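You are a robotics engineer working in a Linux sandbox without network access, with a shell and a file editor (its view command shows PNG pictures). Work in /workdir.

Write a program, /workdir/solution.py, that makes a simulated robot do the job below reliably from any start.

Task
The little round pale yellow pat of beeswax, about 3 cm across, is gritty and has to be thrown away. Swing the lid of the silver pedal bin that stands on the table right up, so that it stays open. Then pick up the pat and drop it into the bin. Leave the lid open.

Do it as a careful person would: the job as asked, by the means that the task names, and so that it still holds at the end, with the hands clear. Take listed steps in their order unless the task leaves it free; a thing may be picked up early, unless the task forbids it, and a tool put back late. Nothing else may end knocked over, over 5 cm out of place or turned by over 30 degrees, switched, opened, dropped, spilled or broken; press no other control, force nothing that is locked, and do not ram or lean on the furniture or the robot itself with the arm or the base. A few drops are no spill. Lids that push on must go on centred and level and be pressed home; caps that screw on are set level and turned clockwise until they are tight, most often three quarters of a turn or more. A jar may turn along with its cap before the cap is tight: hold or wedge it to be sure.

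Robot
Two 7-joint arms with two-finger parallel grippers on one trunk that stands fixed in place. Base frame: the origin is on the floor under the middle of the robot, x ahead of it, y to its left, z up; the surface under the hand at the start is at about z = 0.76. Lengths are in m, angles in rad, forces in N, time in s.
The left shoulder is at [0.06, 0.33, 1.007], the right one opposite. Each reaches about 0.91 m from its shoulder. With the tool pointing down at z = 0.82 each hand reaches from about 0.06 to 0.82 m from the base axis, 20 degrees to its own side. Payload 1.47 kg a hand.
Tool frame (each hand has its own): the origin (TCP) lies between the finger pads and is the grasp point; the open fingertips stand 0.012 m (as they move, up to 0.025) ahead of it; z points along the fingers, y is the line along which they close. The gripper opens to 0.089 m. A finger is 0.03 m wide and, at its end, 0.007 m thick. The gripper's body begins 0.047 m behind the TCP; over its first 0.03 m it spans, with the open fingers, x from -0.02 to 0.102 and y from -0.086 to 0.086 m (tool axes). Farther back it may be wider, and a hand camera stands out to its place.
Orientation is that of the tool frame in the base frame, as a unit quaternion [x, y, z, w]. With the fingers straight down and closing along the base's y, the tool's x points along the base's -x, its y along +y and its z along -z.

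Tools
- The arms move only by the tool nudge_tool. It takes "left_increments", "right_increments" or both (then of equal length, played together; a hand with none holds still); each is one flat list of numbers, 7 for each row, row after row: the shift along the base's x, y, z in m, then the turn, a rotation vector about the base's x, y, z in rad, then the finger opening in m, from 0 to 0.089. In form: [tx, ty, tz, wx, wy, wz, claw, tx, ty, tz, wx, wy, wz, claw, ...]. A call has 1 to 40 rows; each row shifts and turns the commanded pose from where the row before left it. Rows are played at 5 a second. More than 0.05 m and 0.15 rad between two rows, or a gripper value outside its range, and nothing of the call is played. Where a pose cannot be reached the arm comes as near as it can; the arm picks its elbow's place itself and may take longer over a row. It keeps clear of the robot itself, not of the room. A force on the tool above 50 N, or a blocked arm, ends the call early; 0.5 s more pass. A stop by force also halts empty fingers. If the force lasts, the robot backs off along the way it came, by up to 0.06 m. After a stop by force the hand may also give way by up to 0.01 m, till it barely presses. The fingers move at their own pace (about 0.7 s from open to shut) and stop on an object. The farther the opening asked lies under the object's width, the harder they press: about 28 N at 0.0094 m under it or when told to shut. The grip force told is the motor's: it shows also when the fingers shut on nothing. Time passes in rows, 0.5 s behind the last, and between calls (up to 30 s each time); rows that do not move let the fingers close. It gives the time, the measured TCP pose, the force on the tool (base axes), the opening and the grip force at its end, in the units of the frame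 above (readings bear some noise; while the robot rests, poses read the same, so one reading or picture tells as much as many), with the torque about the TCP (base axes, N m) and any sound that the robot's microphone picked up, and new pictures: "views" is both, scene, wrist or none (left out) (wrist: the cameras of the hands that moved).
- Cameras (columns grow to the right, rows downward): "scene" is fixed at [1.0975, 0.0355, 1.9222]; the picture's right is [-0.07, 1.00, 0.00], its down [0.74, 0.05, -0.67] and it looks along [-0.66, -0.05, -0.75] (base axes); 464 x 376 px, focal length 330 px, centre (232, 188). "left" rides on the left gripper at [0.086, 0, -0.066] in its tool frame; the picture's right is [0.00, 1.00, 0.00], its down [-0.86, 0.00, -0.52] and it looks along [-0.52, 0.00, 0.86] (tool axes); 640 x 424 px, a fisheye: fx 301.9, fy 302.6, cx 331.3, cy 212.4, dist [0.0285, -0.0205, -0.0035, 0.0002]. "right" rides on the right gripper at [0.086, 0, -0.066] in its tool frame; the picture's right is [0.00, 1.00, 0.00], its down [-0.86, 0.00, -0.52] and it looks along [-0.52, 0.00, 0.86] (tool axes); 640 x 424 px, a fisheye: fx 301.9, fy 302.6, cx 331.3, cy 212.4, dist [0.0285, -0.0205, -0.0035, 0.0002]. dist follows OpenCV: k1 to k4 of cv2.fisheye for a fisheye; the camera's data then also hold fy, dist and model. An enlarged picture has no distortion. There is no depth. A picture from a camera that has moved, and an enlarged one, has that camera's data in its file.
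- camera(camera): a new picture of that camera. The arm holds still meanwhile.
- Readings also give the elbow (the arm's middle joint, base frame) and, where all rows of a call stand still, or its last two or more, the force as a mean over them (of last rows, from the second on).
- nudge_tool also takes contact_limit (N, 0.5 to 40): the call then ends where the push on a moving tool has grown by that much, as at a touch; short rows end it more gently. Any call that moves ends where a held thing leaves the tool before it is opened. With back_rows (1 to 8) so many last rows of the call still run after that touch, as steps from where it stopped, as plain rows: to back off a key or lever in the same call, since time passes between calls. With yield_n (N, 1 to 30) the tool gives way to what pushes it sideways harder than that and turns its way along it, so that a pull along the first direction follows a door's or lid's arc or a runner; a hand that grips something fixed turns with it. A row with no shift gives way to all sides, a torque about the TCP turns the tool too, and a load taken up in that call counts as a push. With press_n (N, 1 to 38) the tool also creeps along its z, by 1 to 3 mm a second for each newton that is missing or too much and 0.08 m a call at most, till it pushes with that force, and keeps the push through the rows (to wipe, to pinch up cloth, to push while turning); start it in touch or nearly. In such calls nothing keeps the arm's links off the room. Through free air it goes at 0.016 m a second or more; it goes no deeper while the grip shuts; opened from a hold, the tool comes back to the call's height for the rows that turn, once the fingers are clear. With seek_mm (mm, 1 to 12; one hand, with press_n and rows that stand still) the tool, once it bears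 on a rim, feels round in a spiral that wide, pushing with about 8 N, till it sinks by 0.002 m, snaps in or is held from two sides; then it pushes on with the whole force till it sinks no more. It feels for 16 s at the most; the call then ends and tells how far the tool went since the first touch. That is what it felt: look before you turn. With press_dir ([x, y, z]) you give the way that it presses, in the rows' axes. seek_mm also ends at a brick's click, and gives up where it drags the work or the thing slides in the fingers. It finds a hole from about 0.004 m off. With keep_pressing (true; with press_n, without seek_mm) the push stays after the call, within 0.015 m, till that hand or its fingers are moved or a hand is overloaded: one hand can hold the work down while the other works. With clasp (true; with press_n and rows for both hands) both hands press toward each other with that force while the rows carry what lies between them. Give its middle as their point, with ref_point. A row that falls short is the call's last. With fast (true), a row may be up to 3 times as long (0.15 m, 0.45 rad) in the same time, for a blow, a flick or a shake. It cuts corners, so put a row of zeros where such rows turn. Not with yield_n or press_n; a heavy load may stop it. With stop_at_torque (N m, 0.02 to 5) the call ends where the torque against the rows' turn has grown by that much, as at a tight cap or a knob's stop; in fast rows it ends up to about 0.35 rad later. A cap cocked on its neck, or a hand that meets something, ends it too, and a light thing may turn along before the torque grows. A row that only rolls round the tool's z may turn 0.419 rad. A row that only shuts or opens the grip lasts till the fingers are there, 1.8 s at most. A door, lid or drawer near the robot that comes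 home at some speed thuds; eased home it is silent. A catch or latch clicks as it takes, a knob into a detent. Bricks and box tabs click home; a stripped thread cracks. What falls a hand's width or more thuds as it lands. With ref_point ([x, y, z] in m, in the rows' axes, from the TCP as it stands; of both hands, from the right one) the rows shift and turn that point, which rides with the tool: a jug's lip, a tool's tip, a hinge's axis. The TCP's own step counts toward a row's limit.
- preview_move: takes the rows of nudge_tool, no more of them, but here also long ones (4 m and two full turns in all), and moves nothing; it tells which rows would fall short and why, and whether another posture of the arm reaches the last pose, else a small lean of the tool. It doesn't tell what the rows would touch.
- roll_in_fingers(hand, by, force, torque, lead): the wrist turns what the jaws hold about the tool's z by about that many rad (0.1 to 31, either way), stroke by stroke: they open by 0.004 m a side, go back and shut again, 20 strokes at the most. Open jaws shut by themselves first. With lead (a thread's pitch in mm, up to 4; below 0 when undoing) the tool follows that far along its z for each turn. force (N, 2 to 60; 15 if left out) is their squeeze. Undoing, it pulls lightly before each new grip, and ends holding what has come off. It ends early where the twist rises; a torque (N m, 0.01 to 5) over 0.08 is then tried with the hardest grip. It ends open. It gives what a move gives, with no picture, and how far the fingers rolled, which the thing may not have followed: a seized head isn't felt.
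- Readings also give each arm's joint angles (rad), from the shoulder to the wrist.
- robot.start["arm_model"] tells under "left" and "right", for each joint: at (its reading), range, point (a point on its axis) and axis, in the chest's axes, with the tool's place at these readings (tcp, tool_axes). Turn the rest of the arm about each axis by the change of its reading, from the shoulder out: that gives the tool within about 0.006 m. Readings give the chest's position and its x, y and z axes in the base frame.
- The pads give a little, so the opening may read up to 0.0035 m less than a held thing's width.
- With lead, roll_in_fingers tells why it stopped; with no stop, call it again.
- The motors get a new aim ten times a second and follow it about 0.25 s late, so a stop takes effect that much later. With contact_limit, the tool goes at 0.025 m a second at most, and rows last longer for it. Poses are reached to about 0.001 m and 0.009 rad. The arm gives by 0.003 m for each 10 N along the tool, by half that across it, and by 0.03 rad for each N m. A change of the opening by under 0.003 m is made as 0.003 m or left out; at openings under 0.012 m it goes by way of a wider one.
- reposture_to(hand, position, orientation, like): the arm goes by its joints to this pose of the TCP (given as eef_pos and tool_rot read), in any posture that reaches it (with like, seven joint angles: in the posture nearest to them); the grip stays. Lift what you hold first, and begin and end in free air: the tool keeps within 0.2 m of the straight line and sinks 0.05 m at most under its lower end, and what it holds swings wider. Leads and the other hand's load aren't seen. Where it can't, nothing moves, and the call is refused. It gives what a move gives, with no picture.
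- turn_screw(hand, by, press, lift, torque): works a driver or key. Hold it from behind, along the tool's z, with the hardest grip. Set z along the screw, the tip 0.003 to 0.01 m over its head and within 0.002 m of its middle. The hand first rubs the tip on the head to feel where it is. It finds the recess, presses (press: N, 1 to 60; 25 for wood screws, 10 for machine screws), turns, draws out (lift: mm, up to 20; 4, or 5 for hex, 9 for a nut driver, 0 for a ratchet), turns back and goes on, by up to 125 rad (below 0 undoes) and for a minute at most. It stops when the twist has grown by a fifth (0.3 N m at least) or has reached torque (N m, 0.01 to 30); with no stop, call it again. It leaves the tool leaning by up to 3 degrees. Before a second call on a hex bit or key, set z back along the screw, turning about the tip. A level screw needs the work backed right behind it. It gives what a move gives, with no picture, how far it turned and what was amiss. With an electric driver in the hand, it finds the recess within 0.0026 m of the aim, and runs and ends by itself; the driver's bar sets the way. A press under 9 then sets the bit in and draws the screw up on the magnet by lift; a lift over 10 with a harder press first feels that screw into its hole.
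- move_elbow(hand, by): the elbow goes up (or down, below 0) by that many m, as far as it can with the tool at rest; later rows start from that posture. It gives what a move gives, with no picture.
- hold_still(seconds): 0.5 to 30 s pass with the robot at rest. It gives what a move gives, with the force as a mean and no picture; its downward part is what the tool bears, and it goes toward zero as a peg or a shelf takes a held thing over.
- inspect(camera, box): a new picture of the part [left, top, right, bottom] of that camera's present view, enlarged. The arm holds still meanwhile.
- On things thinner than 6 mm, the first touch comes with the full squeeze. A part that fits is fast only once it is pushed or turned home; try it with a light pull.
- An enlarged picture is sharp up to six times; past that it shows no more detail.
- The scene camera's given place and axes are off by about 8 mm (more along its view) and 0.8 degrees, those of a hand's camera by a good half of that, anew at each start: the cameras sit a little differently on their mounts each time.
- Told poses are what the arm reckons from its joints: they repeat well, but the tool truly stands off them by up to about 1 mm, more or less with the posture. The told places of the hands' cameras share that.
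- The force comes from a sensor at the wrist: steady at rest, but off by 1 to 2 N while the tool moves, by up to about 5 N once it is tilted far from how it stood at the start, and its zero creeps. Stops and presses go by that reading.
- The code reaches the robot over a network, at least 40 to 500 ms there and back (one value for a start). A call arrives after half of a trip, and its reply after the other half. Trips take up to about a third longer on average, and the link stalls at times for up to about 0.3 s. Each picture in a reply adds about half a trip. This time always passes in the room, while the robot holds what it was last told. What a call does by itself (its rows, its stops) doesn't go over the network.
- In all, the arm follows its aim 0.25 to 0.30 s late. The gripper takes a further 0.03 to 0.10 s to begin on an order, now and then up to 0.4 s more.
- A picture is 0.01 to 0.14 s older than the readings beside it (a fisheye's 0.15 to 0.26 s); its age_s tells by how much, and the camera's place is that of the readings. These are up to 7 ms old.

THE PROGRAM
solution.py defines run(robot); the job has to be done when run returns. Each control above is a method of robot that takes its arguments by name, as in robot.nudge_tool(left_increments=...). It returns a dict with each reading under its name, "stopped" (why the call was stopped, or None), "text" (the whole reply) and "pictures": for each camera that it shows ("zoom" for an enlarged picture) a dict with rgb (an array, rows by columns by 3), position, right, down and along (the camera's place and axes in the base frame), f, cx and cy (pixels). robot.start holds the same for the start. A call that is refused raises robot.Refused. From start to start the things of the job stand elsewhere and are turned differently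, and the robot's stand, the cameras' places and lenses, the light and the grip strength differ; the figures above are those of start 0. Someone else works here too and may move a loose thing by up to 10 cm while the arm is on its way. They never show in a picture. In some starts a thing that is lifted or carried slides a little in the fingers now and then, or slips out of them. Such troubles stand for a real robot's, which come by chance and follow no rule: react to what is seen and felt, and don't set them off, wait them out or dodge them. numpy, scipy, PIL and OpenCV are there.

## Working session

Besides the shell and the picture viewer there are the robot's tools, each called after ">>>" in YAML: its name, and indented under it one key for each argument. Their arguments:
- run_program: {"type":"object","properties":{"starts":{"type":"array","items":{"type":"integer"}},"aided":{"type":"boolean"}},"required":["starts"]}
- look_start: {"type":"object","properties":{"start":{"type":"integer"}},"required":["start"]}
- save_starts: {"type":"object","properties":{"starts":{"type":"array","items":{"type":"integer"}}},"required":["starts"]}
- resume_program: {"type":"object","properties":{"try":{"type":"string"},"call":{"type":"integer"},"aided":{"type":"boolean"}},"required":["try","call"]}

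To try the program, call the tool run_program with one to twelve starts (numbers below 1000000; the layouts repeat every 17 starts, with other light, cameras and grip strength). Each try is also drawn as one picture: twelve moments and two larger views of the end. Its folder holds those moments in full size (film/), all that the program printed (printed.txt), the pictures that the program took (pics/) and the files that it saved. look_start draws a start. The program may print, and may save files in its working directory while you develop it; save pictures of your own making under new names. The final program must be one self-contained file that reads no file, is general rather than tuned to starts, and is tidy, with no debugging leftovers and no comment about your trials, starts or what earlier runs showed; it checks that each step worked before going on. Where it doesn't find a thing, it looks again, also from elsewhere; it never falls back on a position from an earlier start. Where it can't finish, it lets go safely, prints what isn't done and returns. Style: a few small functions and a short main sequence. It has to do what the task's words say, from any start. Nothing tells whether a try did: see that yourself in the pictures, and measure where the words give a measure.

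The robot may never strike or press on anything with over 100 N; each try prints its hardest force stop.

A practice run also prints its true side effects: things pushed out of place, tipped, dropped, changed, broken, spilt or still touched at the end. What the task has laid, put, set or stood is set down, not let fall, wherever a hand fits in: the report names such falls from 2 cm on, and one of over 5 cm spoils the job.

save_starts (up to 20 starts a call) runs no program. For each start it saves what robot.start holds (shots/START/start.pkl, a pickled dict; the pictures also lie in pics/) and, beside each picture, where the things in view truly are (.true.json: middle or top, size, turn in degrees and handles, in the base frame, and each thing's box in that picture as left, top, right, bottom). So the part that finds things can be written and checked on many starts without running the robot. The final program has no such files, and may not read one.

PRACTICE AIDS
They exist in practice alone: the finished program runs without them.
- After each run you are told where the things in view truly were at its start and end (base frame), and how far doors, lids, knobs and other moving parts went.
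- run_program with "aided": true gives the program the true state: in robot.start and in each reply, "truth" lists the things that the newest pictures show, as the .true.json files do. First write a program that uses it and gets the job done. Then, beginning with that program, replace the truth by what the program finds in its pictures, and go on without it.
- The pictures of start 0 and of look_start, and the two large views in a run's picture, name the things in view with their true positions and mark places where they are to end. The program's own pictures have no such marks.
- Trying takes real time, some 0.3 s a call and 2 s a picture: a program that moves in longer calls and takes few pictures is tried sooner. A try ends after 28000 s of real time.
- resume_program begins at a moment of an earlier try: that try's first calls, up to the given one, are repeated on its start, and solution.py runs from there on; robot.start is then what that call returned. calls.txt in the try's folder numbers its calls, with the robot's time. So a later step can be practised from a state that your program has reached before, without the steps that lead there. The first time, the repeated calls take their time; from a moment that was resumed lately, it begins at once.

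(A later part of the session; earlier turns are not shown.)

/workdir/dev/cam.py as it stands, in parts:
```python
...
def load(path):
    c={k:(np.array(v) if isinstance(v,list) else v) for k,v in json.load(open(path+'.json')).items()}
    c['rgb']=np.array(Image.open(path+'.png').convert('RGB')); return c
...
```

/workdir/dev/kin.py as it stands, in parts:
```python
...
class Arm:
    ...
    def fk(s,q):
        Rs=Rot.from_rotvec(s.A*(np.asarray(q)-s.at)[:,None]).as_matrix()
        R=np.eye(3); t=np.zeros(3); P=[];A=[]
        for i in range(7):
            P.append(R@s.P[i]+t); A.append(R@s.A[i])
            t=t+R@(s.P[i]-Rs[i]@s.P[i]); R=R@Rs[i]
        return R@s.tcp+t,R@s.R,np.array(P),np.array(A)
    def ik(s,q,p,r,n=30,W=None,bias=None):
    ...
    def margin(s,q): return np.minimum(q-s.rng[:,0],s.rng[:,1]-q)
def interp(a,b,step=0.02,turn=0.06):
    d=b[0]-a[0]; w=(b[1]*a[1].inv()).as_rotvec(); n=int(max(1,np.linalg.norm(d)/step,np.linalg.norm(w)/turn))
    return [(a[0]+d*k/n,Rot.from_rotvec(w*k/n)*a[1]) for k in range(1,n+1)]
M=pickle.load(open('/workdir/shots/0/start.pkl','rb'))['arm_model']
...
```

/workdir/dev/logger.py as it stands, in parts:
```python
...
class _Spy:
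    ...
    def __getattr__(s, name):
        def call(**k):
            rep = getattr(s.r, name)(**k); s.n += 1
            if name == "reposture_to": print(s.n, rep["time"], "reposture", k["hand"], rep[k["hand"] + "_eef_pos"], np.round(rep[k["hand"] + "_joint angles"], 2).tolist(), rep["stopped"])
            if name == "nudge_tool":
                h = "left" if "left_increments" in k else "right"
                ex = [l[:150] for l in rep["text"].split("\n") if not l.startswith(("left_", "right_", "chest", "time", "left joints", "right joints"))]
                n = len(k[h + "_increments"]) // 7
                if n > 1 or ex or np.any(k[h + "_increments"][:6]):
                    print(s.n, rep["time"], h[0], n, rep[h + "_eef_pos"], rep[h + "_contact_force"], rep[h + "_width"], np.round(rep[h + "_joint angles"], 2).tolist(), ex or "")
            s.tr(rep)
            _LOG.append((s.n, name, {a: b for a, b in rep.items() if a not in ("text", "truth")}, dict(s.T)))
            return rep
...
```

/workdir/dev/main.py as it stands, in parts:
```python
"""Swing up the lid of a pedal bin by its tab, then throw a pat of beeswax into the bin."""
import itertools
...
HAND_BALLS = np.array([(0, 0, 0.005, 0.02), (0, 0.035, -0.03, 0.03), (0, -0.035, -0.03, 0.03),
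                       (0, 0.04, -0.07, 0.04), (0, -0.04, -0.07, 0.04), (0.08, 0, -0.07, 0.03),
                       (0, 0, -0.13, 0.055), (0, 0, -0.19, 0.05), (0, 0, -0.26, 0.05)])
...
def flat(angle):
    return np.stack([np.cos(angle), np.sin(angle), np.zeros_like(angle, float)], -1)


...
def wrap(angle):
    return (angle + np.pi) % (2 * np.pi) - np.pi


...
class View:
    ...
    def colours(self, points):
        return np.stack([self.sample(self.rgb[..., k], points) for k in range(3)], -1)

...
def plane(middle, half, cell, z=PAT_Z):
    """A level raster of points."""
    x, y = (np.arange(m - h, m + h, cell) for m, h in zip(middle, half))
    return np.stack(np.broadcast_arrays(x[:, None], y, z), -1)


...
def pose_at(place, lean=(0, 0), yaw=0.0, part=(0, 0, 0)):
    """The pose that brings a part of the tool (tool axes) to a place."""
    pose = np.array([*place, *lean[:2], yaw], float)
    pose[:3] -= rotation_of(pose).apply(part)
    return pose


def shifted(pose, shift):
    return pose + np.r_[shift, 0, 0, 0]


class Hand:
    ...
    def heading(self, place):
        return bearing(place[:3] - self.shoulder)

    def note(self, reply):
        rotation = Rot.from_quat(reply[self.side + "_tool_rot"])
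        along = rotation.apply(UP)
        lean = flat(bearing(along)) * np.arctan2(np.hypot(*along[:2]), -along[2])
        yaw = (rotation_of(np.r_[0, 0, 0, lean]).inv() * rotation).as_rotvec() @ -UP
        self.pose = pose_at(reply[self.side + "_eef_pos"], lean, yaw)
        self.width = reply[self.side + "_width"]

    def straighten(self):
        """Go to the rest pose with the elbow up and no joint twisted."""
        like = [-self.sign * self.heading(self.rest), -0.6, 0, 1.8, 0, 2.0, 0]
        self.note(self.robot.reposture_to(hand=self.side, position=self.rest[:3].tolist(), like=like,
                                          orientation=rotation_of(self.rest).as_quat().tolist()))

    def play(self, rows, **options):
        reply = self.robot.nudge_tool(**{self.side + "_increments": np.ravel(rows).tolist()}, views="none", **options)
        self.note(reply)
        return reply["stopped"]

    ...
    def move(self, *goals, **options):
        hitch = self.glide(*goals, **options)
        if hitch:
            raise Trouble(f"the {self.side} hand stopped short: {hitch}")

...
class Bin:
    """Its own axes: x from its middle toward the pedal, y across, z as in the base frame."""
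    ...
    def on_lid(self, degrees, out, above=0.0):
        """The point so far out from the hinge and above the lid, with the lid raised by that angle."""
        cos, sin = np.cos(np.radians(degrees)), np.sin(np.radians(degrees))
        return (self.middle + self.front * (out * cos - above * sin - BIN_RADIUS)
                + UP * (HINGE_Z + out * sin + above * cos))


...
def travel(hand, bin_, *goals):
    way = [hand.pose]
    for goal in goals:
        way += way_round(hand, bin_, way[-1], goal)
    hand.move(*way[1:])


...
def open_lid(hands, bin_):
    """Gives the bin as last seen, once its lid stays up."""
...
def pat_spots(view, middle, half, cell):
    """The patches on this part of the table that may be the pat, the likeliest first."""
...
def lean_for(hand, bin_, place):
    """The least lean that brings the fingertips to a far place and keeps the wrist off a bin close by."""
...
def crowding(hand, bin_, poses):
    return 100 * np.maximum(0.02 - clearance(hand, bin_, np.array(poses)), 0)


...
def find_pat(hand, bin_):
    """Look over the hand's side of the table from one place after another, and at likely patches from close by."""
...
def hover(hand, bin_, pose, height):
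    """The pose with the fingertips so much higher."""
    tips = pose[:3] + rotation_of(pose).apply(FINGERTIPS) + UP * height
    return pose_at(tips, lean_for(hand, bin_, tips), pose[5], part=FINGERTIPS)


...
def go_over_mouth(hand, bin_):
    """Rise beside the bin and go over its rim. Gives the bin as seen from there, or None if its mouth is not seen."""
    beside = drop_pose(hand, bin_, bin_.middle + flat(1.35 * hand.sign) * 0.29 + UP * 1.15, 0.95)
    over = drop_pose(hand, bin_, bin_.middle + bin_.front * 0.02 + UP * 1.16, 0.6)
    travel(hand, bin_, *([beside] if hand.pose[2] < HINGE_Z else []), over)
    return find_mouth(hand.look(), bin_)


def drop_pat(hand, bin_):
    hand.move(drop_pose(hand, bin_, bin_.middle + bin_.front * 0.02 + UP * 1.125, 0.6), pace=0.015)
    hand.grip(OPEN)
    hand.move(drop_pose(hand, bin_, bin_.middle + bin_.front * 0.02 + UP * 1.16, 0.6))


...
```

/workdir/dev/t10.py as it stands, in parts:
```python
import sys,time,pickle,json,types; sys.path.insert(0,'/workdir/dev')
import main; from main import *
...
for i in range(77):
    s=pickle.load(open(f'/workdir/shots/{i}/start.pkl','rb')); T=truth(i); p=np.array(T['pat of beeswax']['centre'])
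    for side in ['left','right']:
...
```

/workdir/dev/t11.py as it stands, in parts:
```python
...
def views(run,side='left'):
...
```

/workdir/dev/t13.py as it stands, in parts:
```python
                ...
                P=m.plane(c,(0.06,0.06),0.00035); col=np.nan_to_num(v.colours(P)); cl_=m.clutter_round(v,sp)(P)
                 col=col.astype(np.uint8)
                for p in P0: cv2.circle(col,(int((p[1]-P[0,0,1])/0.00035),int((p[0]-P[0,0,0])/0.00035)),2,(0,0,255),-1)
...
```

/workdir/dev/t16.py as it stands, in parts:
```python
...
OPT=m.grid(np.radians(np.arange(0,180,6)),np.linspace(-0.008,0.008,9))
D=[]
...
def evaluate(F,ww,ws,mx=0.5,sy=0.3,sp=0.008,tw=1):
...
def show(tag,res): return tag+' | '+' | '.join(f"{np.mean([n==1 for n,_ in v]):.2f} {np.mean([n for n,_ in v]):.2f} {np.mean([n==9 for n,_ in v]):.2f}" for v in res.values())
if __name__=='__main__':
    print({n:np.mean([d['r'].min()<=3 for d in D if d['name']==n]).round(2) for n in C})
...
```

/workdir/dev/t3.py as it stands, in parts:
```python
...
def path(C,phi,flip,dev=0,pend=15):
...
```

```bash
cd /workdir && sed -i 's/^                 col=col.astype/                col=col.astype/' dev/t13.py && cat > dev/sim.py <<'EOF'
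import sys,pickle,json,glob,numpy as np,time
sys.path.insert(0,'/workdir/dev')
import main as m
from kin import Arm,M
from scipy.spatial.transform import Rotation as Rot
m.dbg=lambda *a:None
m.mount_error=lambda *a:np.zeros(3)
def truth(i):
    out={}
    for f in glob.glob(f'/workdir/shots/{i}/pics/*.true.json'):
        d=json.load(open(f)); d=d if isinstance(d,list) else d.get('things',d)
        for t in d: out[t['name']]=t
    return out
class Fake:
    def __init__(s,i):
        s.start=pickle.load(open(f'/workdir/shots/{i}/start.pkl','rb')); s.arm={h:Arm(M[h]) for h in M}
        s.q={h:np.array(s.start[h+'_joint angles']) for h in M}; s.trace=[]; s.t=0
    def reply(s):
        r={'stopped':None}
        for h in M:
            x,R,_,_=s.arm[h].fk(s.q[h]); r[h+'_eef_pos']=x; r[h+'_tool_rot']=Rot.from_matrix(R).as_quat(); r[h+'_width']=0.02
        return r
    def reposture_to(s,hand,position,orientation,like):
        s.q[hand],e=s.arm[hand].ik(like,np.array(position),Rot.from_quat(orientation),n=100); return s.reply()
    def nudge_tool(s,views=None,contact_limit=None,**k):
        h='left' if 'left_increments' in k else 'right'; a=s.arm[h]; x,R,_,_=a.fk(s.q[h]); R=Rot.from_matrix(R)
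        for row in np.reshape(k[h+'_increments'],(-1,7)):
            assert np.linalg.norm(row[:3])<=0.05 and np.linalg.norm(row[3:6])<=0.15
            for _ in range(2):
                x=x+row[:3]/2; R=Rot.from_rotvec(row[3:6]/2)*R; s.q[h],e=a.ik(s.q[h],x,R); s.trace.append((h,s.q[h].copy(),e))
        return s.reply()
def gaps(bin_,pts,rad):
    body=np.hypot(np.maximum(np.linalg.norm((pts-bin_.middle)[:,:2],axis=1)-0.125,0),np.maximum(pts[:,2]-1.109,0))
    off=pts-bin_.on_lid(94,0.13,0.018); n=bin_.on_lid(94,0,1)-bin_.on_lid(94,0)
    lid=np.hypot(np.maximum(np.linalg.norm(np.cross(off,n),axis=1)-0.13,0),np.maximum(np.abs(off@n)-0.02,0))
    return (np.minimum(body,lid)-rad).min()
def report(r,bin_,tag,links=True):
    mg=9;e=0;g=9;gh=9;xm=9;j3=0;low=9
    for h,q,err in r.trace:
        a=r.arm[h]; x,R,P,A=a.fk(q); mm=a.margin(q)
        if mm.min()<mg: mg=mm.min(); jm=mm.argmin()+1
        e=max(e,err); j3=max(j3,abs(q[2]))
        pts=np.vstack([np.linspace(P[0],P[2],4),np.linspace(P[2],P[3],2),np.linspace(P[3],P[4],8),np.linspace(P[4],P[6]-R[:,2]*0.1,3)])
        g=min(g,gaps(bin_,pts,0.05)); gh=min(gh,gaps(bin_,x+m.HAND_BALLS[:,:3]@R.T,m.HAND_BALLS[:,3])); xm=min(xm,(x+R[:,2]*0.022)[0]); low=min(low,pts[:,2].min())
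    n=len(r.trace)/10; r.trace=[]
    return f"{tag} {n:.0f}s mg{mg:.2f}(j{jm}) j3 {j3:.1f} "+(f"ERR{e:.3f} " if e>0.002 else "")+(f"arm{g:.3f} hand{gh:.3f} " if links else f"arm{g:.3f} ")+(f"x{xm:.2f} " if tag=='carry' else '')
def pat_stage(r,hand,bin_,p,closing,full=True):
    class V: pass
    sp=V(); sp.middle=p
    hand.look=lambda:None
    m.pat_spots=lambda *a:[sp]
    m.find_mouth=lambda v,b:b
    m.find_pat(hand,bin_); out=report(r,bin_,'find')
    lean=m.lean_for(hand,bin_,p); hd=hand.heading(p)
    yaws=[y for y in (closing-2*np.pi,closing-np.pi,closing,closing+np.pi) if abs(y-hd)<=2.4] if closing is not None else hd+np.linspace(-2.4,2.4,49)
    poses=[m.pose_at(p,lean,y,part=m.FINGERTIPS) for y in yaws]
    pose=poses[np.argmin(m.crowding(hand,bin_,poses)+0.005*abs(np.array(yaws)-hd))]
    m.travel(hand,bin_,m.hover(hand,bin_,pose,0.08)); hand.move(m.shifted(pose,m.UP*0.035),pose,m.shifted(pose,m.UP*0.03),m.hover(hand,bin_,pose,0.08)); out+=report(r,bin_,'pick')
    m.go_over_mouth(hand,bin_); out+=report(r,bin_,'carry')
    if full: m.drop_pat(hand,bin_); m.travel(hand,bin_,hand.rest); out+=report(r,bin_,'back')
    return out
def setup(i):
    T=truth(i); r=Fake(i); bin_=m.Bin(*T['bin']['centre'][:2],m.wrap(np.radians(T['bin']['yaw']-90)))
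    hands=[m.Hand(r,s) for s in('left','right')]
    for h in hands: h.straighten(); h.look=lambda:None
    m.fit_bin=lambda *a:bin_; m.lid_angle=lambda *a:94
    return T,r,bin_,hands
if __name__=='__main__':
    for i in range(17):
        T,r,bin_,hands=setup(i); t=time.time()
        m.open_lid(hands,bin_); out=report(r,bin_,'lid',False)
        p=np.array(T['pat of beeswax']['centre']); p[2]=0.768
        out+=pat_stage(r,hands[0],bin_,p,np.radians(65))
        print(i,int(np.degrees(bin_.facing)%360),f'edge{p[0]-0.38:.2f}',out,f'{time.time()-t:.0f}')
EOF
export MALLOC_MMAP_THRESHOLD_=1000000000 MALLOC_TRIM_THRESHOLD_=1000000000 OMP_NUM_THREADS=1; python dev/t13.py | cut -c1-140; python dev/sim.py
```

```text
008_start2 26 [0.669 0.273 0.769] 0.6 [(52.0, 8.0, 30.4, 1.9), (69.0, 8.0, 32.0, 0.0), (34.0, 8.0, 32.1, 5.7)]
008_start2 47 [0.669 0.273 0.769] 0.6 [(51.0, 8.0, 30.4, 1.9), (69.0, 8.0, 32.2, 0.0), (34.0, 8.0, 32.1, 5.8)]
008_start2 68 [0.526 0.302 0.764] 0.4 [(31.0, 8.0, 36.2, 8.5), (176.0, -8.0, 36.1, 9.7), (65.0, 8.0, 34.7, 0.0)]
008_start2 89 [0.609 0.301 0.765] 0.6 [(8.0, -8.0, 30.0, 8.4), (71.0, 8.0, 37.1, 1.1), (108.0, -8.0, 36.9, 12.0)]
009_start0 31 [0.719 0.173 0.769] 0.7 [(55.0, 8.0, 30.5, 1.0), (38.0, 8.0, 31.3, 5.1), (72.0, 8.0, 32.5, 0.0)]
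009_start0 52 [0.719 0.171 0.769] 0.7 [(55.0, 8.0, 30.3, 1.0), (37.0, 8.0, 31.4, 5.0), (72.0, 8.0, 32.5, 0.0)]
009_start0 72 [0.622 0.162 0.764] 0.5 [(63.0, -8.0, 35.8, 12.0), (28.0, -8.0, 31.0, 12.0), (100.0, 8.0, 35.4, 22.0)]
009_start1 27 [0.769 0.173 0.769] 0.6 [(56.0, 8.0, 30.1, 0.5), (33.0, 6.0, 32.2, 7.1), (75.0, 4.0, 33.0, 0.0)]
009_start1 48 [0.773 0.17  0.769] 0.6 [(67.0, 8.0, 31.7, 0.0), (44.0, 8.0, 30.0, 3.5), (87.0, -0.0, 34.9, 0.0)]
009_start1 69 [0.773 0.17  0.769] 0.6 [(67.0, 8.0, 31.7, 0.0), (44.0, 8.0, 30.4, 3.6), (87.0, -0.0, 34.9, 0.0)]
009_start3 31 [0.719 0.123 0.769] 1.1 [(51.0, 8.0, 30.4, 2.1), (34.0, 8.0, 32.2, 5.9), (70.0, 8.0, 32.7, 0.0)]
009_start3 52 [0.719 0.123 0.769] 1.1 [(51.0, 8.0, 30.6, 2.2), (28.0, 4.0, 33.5, 9.3), (70.0, 8.0, 32.5, 0.0)]
009_start11 46 [0.769 0.123 0.769] 0.8 [(52.0, 8.0, 30.6, 1.8), (71.0, 8.0, 32.7, 0.0), (35.0, 8.0, 31.9, 5.6)]
009_start13 27 [0.719 0.223 0.769] 0.7 [(53.0, 8.0, 30.4, 1.3), (73.0, 8.0, 33.1, 0.0), (36.0, 8.0, 31.5, 5.3)]
009_start13 48 [0.718 0.222 0.769] 0.7 [(59.0, 8.0, 30.7, 0.0), (36.0, 8.0, 31.7, 5.3), (79.0, 8.0, 34.0, 0.0)]
0 116 edge0.34 lid 27s mg0.56(j4) j3 2.2 arm0.177 find 5s mg0.89(j4) j3 0.6 arm0.159 hand0.132 pick 4s mg1.13(j2) j3 0.5 arm0.159 hand0.134 carry 7s mg0.98(j4) j3 1.4 arm0.169 hand0.042 x0.50 back 5s mg1.10(j6) j3 1.4 arm0.176 hand0.013  1
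1 196 edge0.39 lid 26s mg0.21(j4) j3 1.0 arm0.187 find 5s mg0.86(j4) j3 0.6 arm0.109 hand0.106 pick 4s mg0.74(j4) j3 0.5 arm0.106 hand0.102 carry 7s mg0.91(j4) j3 1.4 arm0.106 hand0.041 x0.48 back 5s mg1.10(j6) j3 1.4 arm0.174 hand0.013  1
2 259 edge0.29 lid 28s mg0.56(j4) j3 0.6 arm0.190 find 5s mg0.74(j4) j3 0.5 arm0.070 hand0.076 pick 4s mg1.03(j4) j3 0.5 arm0.075 hand0.076 carry 7s mg0.49(j4) j3 1.1 arm0.038 hand0.027 x0.30 back 5s mg1.06(j2) j3 1.1 arm0.123 hand0.013  3
3 118 edge0.34 lid 27s mg0.52(j4) j3 2.1 arm0.176 find 5s mg0.87(j4) j3 0.6 arm0.112 hand0.087 pick 4s mg1.00(j4) j3 0.5 arm0.112 hand0.088 carry 7s mg0.97(j4) j3 1.3 arm0.123 hand0.042 x0.49 back 5s mg1.10(j6) j3 1.3 arm0.176 hand0.013  1
4 188 edge0.34 lid 26s mg0.20(j4) j3 0.8 arm0.179 find 5s mg0.98(j4) j3 0.6 arm0.156 hand0.124 pick 4s mg1.00(j4) j3 0.5 arm0.111 hand0.108 carry 7s mg1.06(j4) j3 1.3 arm0.111 hand0.042 x0.52 back 6s mg1.10(j6) j3 1.3 arm0.173 hand0.013  1
5 103 edge0.34 lid 28s mg0.63(j4) j3 0.8 arm0.177 find 5s mg0.84(j4) j3 0.6 arm0.224 hand0.142 pick 4s mg1.21(j2) j3 0.4 arm0.252 hand0.236 carry 7s mg0.95(j4) j3 1.2 arm0.207 hand0.042 x0.49 back 5s mg1.10(j6) j3 1.2 arm0.176 hand0.013  1
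6 162 edge0.39 lid 25s mg0.48(j4) j3 1.2 arm0.169 find 5s mg0.99(j4) j3 0.6 arm0.193 hand0.146 pick 4s mg0.74(j4) j3 0.4 arm0.195 hand0.172 carry 7s mg0.89(j4) j3 1.5 arm0.201 hand0.042 x0.52 back 5s mg1.10(j6) j3 1.4 arm0.176 hand0.013  1
7 114 edge0.34 lid 27s mg0.51(j4) j3 2.0 arm0.179 find 5s mg0.80(j4) j3 0.5 arm0.242 hand0.146 pick 4s mg1.21(j2) j3 0.4 arm0.292 hand0.281 carry 7s mg0.91(j4) j3 1.3 arm0.208 hand0.042 x0.46 back 5s mg1.10(j6) j3 1.3 arm0.177 hand0.013  1
8 137 edge0.34 lid 27s mg0.48(j4) j3 1.9 arm0.177 find 5s mg0.84(j4) j3 0.6 arm0.189 hand0.143 pick 4s mg1.17(j2) j3 0.5 arm0.192 hand0.171 carry 7s mg0.95(j4) j3 1.3 arm0.202 hand0.042 x0.48 back 5s mg1.10(j6) j3 1.3 arm0.178 hand0.013  1
9 258 edge0.34 lid 28s mg0.70(j4) j3 0.4 arm0.189 find 5s mg0.89(j4) j3 0.5 arm0.093 hand0.092 pick 4s mg1.17(j2) j3 0.4 arm0.093 hand0.092 carry 7s mg0.57(j4) j3 1.4 arm0.042 hand0.026 x0.35 back 5s mg1.09(j6) j3 1.4 arm0.085 hand0.012  3
10 235 edge0.34 lid 27s mg0.30(j4) j3 0.6 arm0.191 find 5s mg0.86(j4) j3 0.5 arm0.119 hand0.079 pick 4s mg1.21(j2) j3 0.4 arm0.198 hand0.211 carry 7s mg0.67(j4) j3 1.6 arm0.137 hand0.028 x0.41 back 5s mg1.10(j6) j3 1.6 arm0.143 hand0.013  3
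11 252 edge0.39 lid 28s mg0.64(j4) j3 0.3 arm0.189 find 5s mg0.93(j4) j3 0.6 arm0.065 hand0.064 pick 4s mg0.74(j4) j3 0.5 arm0.065 hand0.064 carry 7s mg0.62(j4) j3 1.2 arm0.047 hand0.025 x0.38 back 6s mg1.09(j6) j3 1.3 arm0.090 hand0.012  3
12 221 edge0.34 lid 26s mg0.15(j4) j3 0.8 arm0.181 find 5s mg0.80(j4) j3 0.6 arm0.119 hand0.095 pick 4s mg1.17(j2) j3 0.5 arm0.151 hand0.148 carry 7s mg0.80(j4) j3 1.5 arm0.133 hand0.028 x0.42 back 5s mg1.10(j6) j3 1.5 arm0.143 hand0.013  2
13 149 edge0.34 lid 27s mg0.56(j4) j3 1.9 arm0.177 find 5s mg0.88(j4) j3 0.6 arm0.201 hand0.145 pick 4s mg1.17(j2) j3 0.5 arm0.204 hand0.182 carry 7s mg0.98(j4) j3 1.5 arm0.208 hand0.042 x0.49 back 5s mg1.10(j6) j3 1.5 arm0.177 hand0.013  1
14 254 edge0.34 lid 28s mg0.56(j4) j3 0.4 arm0.190 find 5s mg0.81(j4) j3 0.5 arm0.093 hand0.091 pick 4s mg1.17(j2) j3 0.5 arm0.105 hand0.109 carry 8s mg0.55(j4) j3 1.7 arm0.051 hand0.027 x0.33 back 5s mg1.09(j6) j3 1.7 arm0.108 hand0.012  3
15 178 edge0.39 lid 26s mg0.47(j4) j3 1.5 arm0.174 find 5s mg0.98(j4) j3 0.5 arm0.179 hand0.139 pick 4s mg0.79(j4) j3 0.4 arm0.181 hand0.165 carry 7s mg0.90(j4) j3 1.4 arm0.182 hand0.042 x0.53 back 5s mg1.10(j6) j3 1.4 arm0.175 hand0.013  1
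16 160 edge0.39 lid 25s mg0.45(j2) j3 1.2 arm0.164 find 5s mg0.91(j4) j3 0.5 arm0.125 hand0.109 pick 4s mg0.74(j4) j3 0.4 arm0.126 hand0.113 carry 7s mg0.90(j4) j3 1.2 arm0.130 hand0.042 x0.50 back 5s mg1.10(j6) j3 1.2 arm0.177 hand0.013  1
```

```bash
cd /workdir && cat > dev/t17.py <<'EOF'
from t16 import *
D[:]=[d for d in D if d['r'].min()<=3]
# add the real open-ground views
for run,call in(('008_start2',68),('009_start0',72),('008_start2',89)):
    for n,v,r,T in views(run):
        if n==call:
            f=m.pat_spots(v,np.array(T['pat of beeswax'][0]),(0.16,0.16),0.0006)[0]
            P=m.plane(f.middle,(0.06,0.06),cell); col=np.nan_to_num(v.colours(P),nan=128)
            own=np.zeros(P.shape[:2],bool); own[tuple(np.round((f.points-P[0,0])[:,:2]/cell).astype(int).T)]=True
            al,cl=m.flat(OPT[:,0]),m.flat(OPT[:,0]+np.pi/2); span=cl@(f.points-f.middle).T; w=np.ptp(span,1)
            mid=f.middle+al*OPT[:,1:]+cl*((span.max(1)+span.min(1))/2)[:,None]
            pts=np.stack([mid+al*u+cl*(sg*(w/2+o))[:,None] for u in np.linspace(-.015,.015,7) for sg in(-1,1) for o in(0.005,0.012)],1)
            D.append(dict(name='real',col=col,own=own,w=w,cells=np.moveaxis((pts-P[0,0])[...,:2]/cell,-1,0),r=w*0,mid=mid,dist=ndimage.distance_transform_edt(~own)))
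def en2(d,floor,cap,halo,s1,s2,mix,sub):
    sh=np.log(d['col']+20); dist=np.minimum(np.round(d['dist']).astype(int),16)
    if 'G' not in d: d['G']=np.max([ndimage.gaussian_gradient_magnitude(sh[...,k],1.2) for k in range(3)],0)
    g=d['G']
    if sub: g=g-np.array([np.percentile(g[dist==k],sub) for k in range(17)])[dist]
    e=np.clip((g-floor)/(cap-floor),0,1); k=(d['dist']>halo)*1.0
    f=lambda s:ndimage.gaussian_filter(e*k,s)/ndimage.gaussian_filter(k,s).clip(0.2)
    return mix*f(s1)+(1-mix)*f(s2)
R=[]
for a in itertools.product([0.005,0.01],[0.03],[4,7],[3],[9],[0.25,0.5],[0,50]):
    F=[ndimage.map_coordinates(en2(d,*a),d['cells'],order=1,mode='nearest') for d in D]
    for ww,ws,pw in itertools.product([8,20],[200,600],[1,2]):
        G=[f**pw*pw for f in F]
        res=evaluate(G,ww,ws,0,tw=0.2); sc=sum(np.mean([n for n,_ in v])*k for v,k in zip(res.values(),(3,1,1,1)))
        I=[(b.mean(1)*2+ww*d['w']+ws*OPT[:,1]**2).argmin() for d,b in zip(D,G)]
        R.append((sc,show(f'{a} {ww} {ws} {pw}',res)[:-17]+str([(int(np.degrees(OPT[i,0])),int(round(OPT[i,1]*1000)),int(d['w'][i]*1000)) for d,i in zip(D,I) if d['name']=='real'])))
R.sort()
for r in R[:24]: print(round(r[0],2),r[1])
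EOF
export MALLOC_MMAP_THRESHOLD_=1000000000 MALLOC_TRIM_THRESHOLD_=1000000000 OMP_NUM_THREADS=1; time python dev/t17.py
```

```text
7.79 (0.005, 0.03, 4, 3, 9, 0.5, 0) 8 200 1 | 1.00 1.00 0.00 | 0.52 1.70 0.00 | 0.74 1.56 0.03 | 0.81 1.53 0.00[(36, 8, 26), (66, -8, 26), (12, -8, 20)]
7.83 (0.01, 0.03, 4, 3, 9, 0.5, 0) 8 200 1 | 0.96 1.04 0.00 | 0.57 1.61 0.00 | 0.74 1.59 0.03 | 0.81 1.51 0.00[(29, 8, 26), (59, -4, 25), (12, -8, 20)]
7.85 (0.005, 0.03, 4, 3, 9, 0.5, 0) 8 200 2 | 0.96 1.04 0.00 | 0.65 1.39 0.00 | 0.74 1.53 0.03 | 0.77 1.81 0.04[(36, 8, 26), (59, -6, 25), (108, -8, 26)]
7.89 (0.005, 0.03, 4, 3, 9, 0.25, 0) 8 200 1 | 1.00 1.00 0.00 | 0.52 1.74 0.00 | 0.74 1.56 0.00 | 0.81 1.60 0.00[(36, 8, 26), (66, -8, 26), (12, -8, 20)]
7.98 (0.01, 0.03, 4, 3, 9, 0.25, 0) 8 200 1 | 0.96 1.04 0.00 | 0.57 1.57 0.00 | 0.74 1.68 0.03 | 0.81 1.62 0.00[(29, 8, 26), (59, -4, 25), (12, -8, 20)]
8.02 (0.005, 0.03, 4, 3, 9, 0.5, 0) 8 600 2 | 0.96 1.04 0.00 | 0.65 1.43 0.00 | 0.74 1.65 0.03 | 0.77 1.81 0.04[(36, 0, 26), (54, -2, 24), (108, -8, 26)]
8.05 (0.005, 0.03, 4, 3, 9, 0.5, 0) 8 600 1 | 1.00 1.00 0.00 | 0.52 1.96 0.00 | 0.79 1.56 0.03 | 0.81 1.53 0.00[(36, 6, 26), (59, -2, 25), (12, -8, 20)]
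8.07 (0.01, 0.03, 4, 3, 9, 0.5, 0) 8 600 1 | 0.96 1.04 0.00 | 0.57 1.78 0.00 | 0.76 1.65 0.03 | 0.81 1.51 0.00[(29, 4, 26), (59, -2, 25), (12, -8, 20)]
8.09 (0.01, 0.03, 7, 3, 9, 0.5, 0) 8 200 1 | 0.96 1.04 0.00 | 0.61 1.74 0.00 | 0.76 1.68 0.03 | 0.81 1.55 0.02[(18, 6, 25), (54, -2, 24), (12, -8, 20)]
8.11 (0.005, 0.03, 4, 3, 9, 0.25, 0) 8 200 2 | 0.96 1.04 0.00 | 0.61 1.65 0.00 | 0.74 1.59 0.03 | 0.77 1.74 0.04[(29, 8, 26), (59, -8, 25), (108, -8, 26)]
8.12 (0.01, 0.03, 4, 3, 9, 0.5, 0) 8 200 2 | 0.96 1.04 0.00 | 0.57 1.65 0.00 | 0.74 1.56 0.03 | 0.77 1.79 0.04[(29, 2, 26), (54, 0, 24), (108, -8, 26)]
8.16 (0.005, 0.03, 7, 3, 9, 0.25, 0) 8 200 1 | 0.96 1.04 0.00 | 0.57 1.96 0.00 | 0.76 1.59 0.00 | 0.85 1.49 0.02[(18, 8, 25), (29, -8, 21), (6, -8, 19)]
8.17 (0.005, 0.03, 4, 3, 9, 0.25, 0) 8 600 2 | 0.96 1.04 0.00 | 0.61 1.65 0.00 | 0.76 1.65 0.03 | 0.77 1.74 0.04[(36, 2, 26), (54, -2, 24), (108, -8, 26)]
8.17 (0.01, 0.03, 4, 3, 9, 0.25, 0) 8 600 1 | 0.96 1.04 0.00 | 0.52 1.70 0.00 | 0.76 1.74 0.00 | 0.81 1.62 0.00[(29, 4, 26), (59, -2, 25), (12, -8, 20)]
8.19 (0.01, 0.03, 7, 3, 9, 0.25, 0) 8 200 1 | 0.96 1.04 0.00 | 0.57 1.96 0.00 | 0.76 1.62 0.00 | 0.83 1.49 0.02[(18, 6, 25), (54, -2, 24), (6, -8, 19)]
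8.19 (0.005, 0.03, 7, 3, 9, 0.5, 0) 8 200 2 | 0.92 1.08 0.00 | 0.61 1.57 0.00 | 0.76 1.74 0.03 | 0.83 1.64 0.04[(18, 2, 25), (48, -2, 23), (108, -8, 26)]
8.19 (0.005, 0.03, 4, 3, 9, 0.25, 0) 8 600 1 | 1.00 1.00 0.00 | 0.48 2.04 0.04 | 0.76 1.53 0.00 | 0.81 1.62 0.00[(36, 6, 26), (54, -2, 24), (12, -8, 20)]
8.2 (0.005, 0.03, 4, 3, 9, 0.25, 0) 20 600 2 | 0.88 1.12 0.00 | 0.65 1.52 0.00 | 0.76 1.62 0.03 | 0.85 1.68 0.04[(78, 2, 22), (36, -4, 21), (12, -8, 20)]
8.2 (0.005, 0.03, 7, 3, 9, 0.5, 0) 8 600 2 | 0.92 1.12 0.00 | 0.61 1.57 0.00 | 0.79 1.62 0.03 | 0.83 1.64 0.04[(18, 0, 25), (48, -2, 23), (108, -8, 26)]
8.22 (0.005, 0.03, 7, 3, 9, 0.5, 0) 8 200 1 | 0.96 1.04 0.00 | 0.57 1.96 0.00 | 0.76 1.65 0.00 | 0.85 1.49 0.02[(24, 8, 25), (59, -4, 25), (12, -8, 20)]
8.23 (0.01, 0.03, 4, 3, 9, 0.5, 0) 8 600 2 | 0.96 1.04 0.00 | 0.57 1.70 0.00 | 0.76 1.65 0.03 | 0.77 1.77 0.04[(29, 0, 26), (54, 0, 24), (108, -8, 26)]
8.24 (0.005, 0.03, 4, 3, 9, 0.25, 0) 20 200 2 | 0.88 1.12 0.00 | 0.65 1.52 0.00 | 0.74 1.71 0.03 | 0.85 1.64 0.04[(84, 8, 21), (29, -8, 21), (12, -8, 20)]
8.24 (0.005, 0.03, 4, 3, 9, 0.5, 0) 20 200 2 | 0.92 1.08 0.00 | 0.61 1.74 0.00 | 0.74 1.53 0.03 | 0.79 1.72 0.04[(24, 8, 25), (36, -8, 21), (108, -8, 26)]
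8.26 (0.005, 0.03, 7, 3, 9, 0.25, 0) 20 200 1 | 0.88 1.12 0.00 | 0.57 1.91 0.00 | 0.79 1.50 0.03 | 0.89 1.47 0.04[(90, 8, 20), (24, -8, 20), (6, -8, 19)]
real	0m21.598s
user	0m18.380s
sys	0m3.168s
```

```bash
cd /workdir && python - <<'EOF'
s=open('dev/t17.py').read()
a=s.index("def en2"); b=s.index("R=[]")
s=s[:a]+'''def en2(d,floor,cap,halo,s1,s2,mix,sub):
    key=('G',sub)
    if key not in d:
        sh=np.log(d['col']+20)
        if sub==1:
            dist=ndimage.gaussian_filter(d['dist'],1.5)
            prof=np.stack([ndimage.median(sh[...,k],np.minimum(np.round(dist).astype(int),16),np.arange(17)) for k in range(3)],-1)
            sh=sh-np.stack([np.interp(dist,np.arange(17),prof[:,k]) for k in range(3)],-1)
        d[key]=np.max([ndimage.gaussian_gradient_magnitude(sh[...,k],1.2) for k in range(3)],0)
        if sub==2: d[key]=d[key]-0.12*np.exp(-d['dist']/4)
        if sub==3: d[key]=d[key]-0.1*np.exp(-d['dist']/3)
    e=np.clip((d[key]-floor)/(cap-floor),0,1); k=(d['dist']>halo)*1.0
    f=lambda s:ndimage.gaussian_filter(e*k,s)/ndimage.gaussian_filter(k,s).clip(0.2)
    return mix*f(s1)+(1-mix)*f(s2)
'''+s[b:]
s=s.replace("[0.005,0.01],[0.03],[4,7],[3],[9],[0.25,0.5],[0,50]","[0.006],[0.02,0.03],[4,6],[3],[9],[0.25,0.5],[1,2,3]").replace("[8,20],[200,600],[1,2]","[8,15],[200,500],[1,2]")
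open('dev/t17.py','w').write(s)
EOF
export MALLOC_MMAP_THRESHOLD_=1000000000 MALLOC_TRIM_THRESHOLD_=1000000000 OMP_NUM_THREADS=1; python dev/t17.py
```

```text
7.59 (0.006, 0.02, 6, 3, 9, 0.25, 1) 8 200 2 | 1.00 1.00 0.00 | 0.83 1.22 0.00 | 0.74 1.82 0.03 | 0.87 1.55 0.02[(18, 2, 25), (48, -4, 23), (108, -8, 26)]
7.61 (0.006, 0.02, 4, 3, 9, 0.25, 1) 8 200 2 | 1.00 1.00 0.00 | 0.78 1.35 0.00 | 0.71 1.79 0.00 | 0.87 1.47 0.02[(18, 2, 25), (54, -4, 24), (108, -8, 26)]
7.64 (0.006, 0.02, 4, 3, 9, 0.25, 1) 15 200 2 | 1.00 1.00 0.00 | 0.70 1.43 0.00 | 0.71 1.74 0.00 | 0.89 1.47 0.04[(18, 2, 25), (48, -2, 23), (108, -8, 26)]
7.66 (0.006, 0.02, 6, 3, 9, 0.25, 1) 15 200 1 | 1.00 1.00 0.00 | 0.70 1.74 0.00 | 0.71 1.56 0.00 | 0.94 1.36 0.02[(18, 6, 25), (24, -8, 20), (102, -8, 26)]
7.69 (0.006, 0.02, 6, 3, 9, 0.25, 1) 15 200 2 | 1.00 1.00 0.00 | 0.74 1.35 0.00 | 0.68 1.85 0.03 | 0.87 1.49 0.04[(96, 2, 19), (24, -8, 20), (108, -8, 26)]
7.74 (0.006, 0.02, 6, 3, 9, 0.5, 1) 8 200 1 | 1.00 1.00 0.00 | 0.70 1.57 0.00 | 0.65 1.71 0.03 | 0.87 1.47 0.02[(18, 6, 25), (54, -2, 24), (108, -8, 26)]
7.78 (0.006, 0.02, 4, 3, 9, 0.5, 1) 8 200 2 | 1.00 1.00 0.00 | 0.74 1.39 0.00 | 0.65 1.79 0.00 | 0.87 1.60 0.04[(24, 2, 25), (54, -2, 24), (108, -8, 26)]
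7.8 (0.006, 0.03, 6, 3, 9, 0.5, 1) 15 200 2 | 1.00 1.00 0.00 | 0.61 1.61 0.00 | 0.76 1.68 0.03 | 0.89 1.51 0.04[(102, 0, 19), (24, -8, 20), (108, -8, 26)]
7.81 (0.006, 0.03, 4, 3, 9, 0.5, 1) 15 200 2 | 0.96 1.04 0.00 | 0.61 1.61 0.00 | 0.76 1.59 0.03 | 0.91 1.49 0.04[(84, 0, 21), (48, 0, 23), (108, -8, 26)]
7.82 (0.006, 0.02, 4, 3, 9, 0.5, 1) 15 200 2 | 1.00 1.00 0.00 | 0.65 1.52 0.00 | 0.68 1.76 0.00 | 0.87 1.53 0.04[(18, 2, 25), (54, -2, 24), (108, -8, 26)]
7.83 (0.006, 0.02, 6, 3, 9, 0.5, 1) 8 200 2 | 1.00 1.00 0.00 | 0.74 1.35 0.00 | 0.65 1.88 0.03 | 0.87 1.60 0.04[(18, 0, 25), (54, -2, 24), (108, -8, 26)]
7.84 (0.006, 0.02, 6, 3, 9, 0.5, 1) 15 200 2 | 1.00 1.00 0.00 | 0.70 1.43 0.00 | 0.68 1.85 0.03 | 0.87 1.55 0.04[(12, 0, 25), (29, -8, 21), (108, -8, 26)]
7.88 (0.006, 0.02, 4, 3, 9, 0.25, 1) 8 200 1 | 1.00 1.00 0.00 | 0.74 1.83 0.04 | 0.68 1.74 0.03 | 0.89 1.32 0.02[(29, 8, 26), (54, -4, 24), (108, -8, 26)]
7.89 (0.006, 0.02, 6, 3, 9, 0.25, 1) 8 200 1 | 1.00 1.00 0.00 | 0.74 1.78 0.04 | 0.65 1.76 0.00 | 0.89 1.34 0.02[(18, 6, 25), (29, -8, 21), (102, -8, 26)]
7.9 (0.006, 0.02, 6, 3, 9, 0.5, 2) 8 200 1 | 1.00 1.00 0.00 | 0.52 2.04 0.00 | 0.76 1.47 0.03 | 0.89 1.38 0.02[(108, 0, 19), (54, -2, 24), (0, -8, 19)]
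7.91 (0.006, 0.03, 6, 3, 9, 0.5, 1) 8 200 2 | 1.00 1.00 0.00 | 0.78 1.61 0.00 | 0.76 1.71 0.03 | 0.87 1.60 0.06[(90, 0, 20), (54, -2, 24), (108, -8, 26)]
7.95 (0.006, 0.03, 6, 3, 9, 0.5, 1) 8 200 1 | 1.00 1.00 0.00 | 0.74 1.96 0.04 | 0.76 1.53 0.03 | 0.85 1.47 0.02[(18, 4, 25), (54, -2, 24), (108, -8, 26)]
7.96 (0.006, 0.03, 6, 3, 9, 0.25, 3) 8 200 1 | 0.96 1.04 0.00 | 0.52 1.83 0.00 | 0.74 1.59 0.00 | 0.89 1.43 0.02[(18, 6, 25), (48, -2, 23), (6, -8, 19)]
7.99 (0.006, 0.02, 6, 3, 9, 0.5, 1) 15 200 1 | 1.00 1.00 0.00 | 0.65 1.91 0.00 | 0.65 1.68 0.03 | 0.89 1.40 0.02[(18, 6, 25), (29, -8, 21), (102, -8, 26)]
8.0 (0.006, 0.03, 4, 3, 9, 0.25, 1) 15 200 1 | 1.00 1.00 0.00 | 0.61 2.17 0.04 | 0.79 1.44 0.03 | 0.91 1.38 0.02[(90, 8, 20), (29, -8, 21), (0, -8, 19)]
8.02 (0.006, 0.03, 6, 3, 9, 0.25, 1) 15 200 1 | 1.00 1.00 0.00 | 0.65 2.22 0.04 | 0.79 1.44 0.03 | 0.94 1.36 0.02[(90, 6, 20), (24, -8, 20), (0, -8, 19)]
8.02 (0.006, 0.03, 4, 3, 9, 0.5, 1) 8 200 2 | 1.00 1.00 0.00 | 0.65 1.87 0.00 | 0.76 1.56 0.00 | 0.87 1.60 0.06[(18, 0, 25), (54, 0, 24), (108, -8, 26)]
8.06 (0.006, 0.03, 4, 3, 9, 0.25, 1) 8 200 1 | 1.00 1.00 0.00 | 0.70 2.04 0.04 | 0.74 1.59 0.03 | 0.89 1.43 0.02[(24, 8, 25), (59, -4, 25), (108, -8, 26)]
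8.07 (0.006, 0.02, 4, 3, 9, 0.25, 3) 8 200 1 | 0.88 1.12 0.00 | 0.57 1.74 0.00 | 0.74 1.62 0.00 | 0.87 1.34 0.00[(29, 8, 26), (54, -2, 24), (6, -8, 19)]
```

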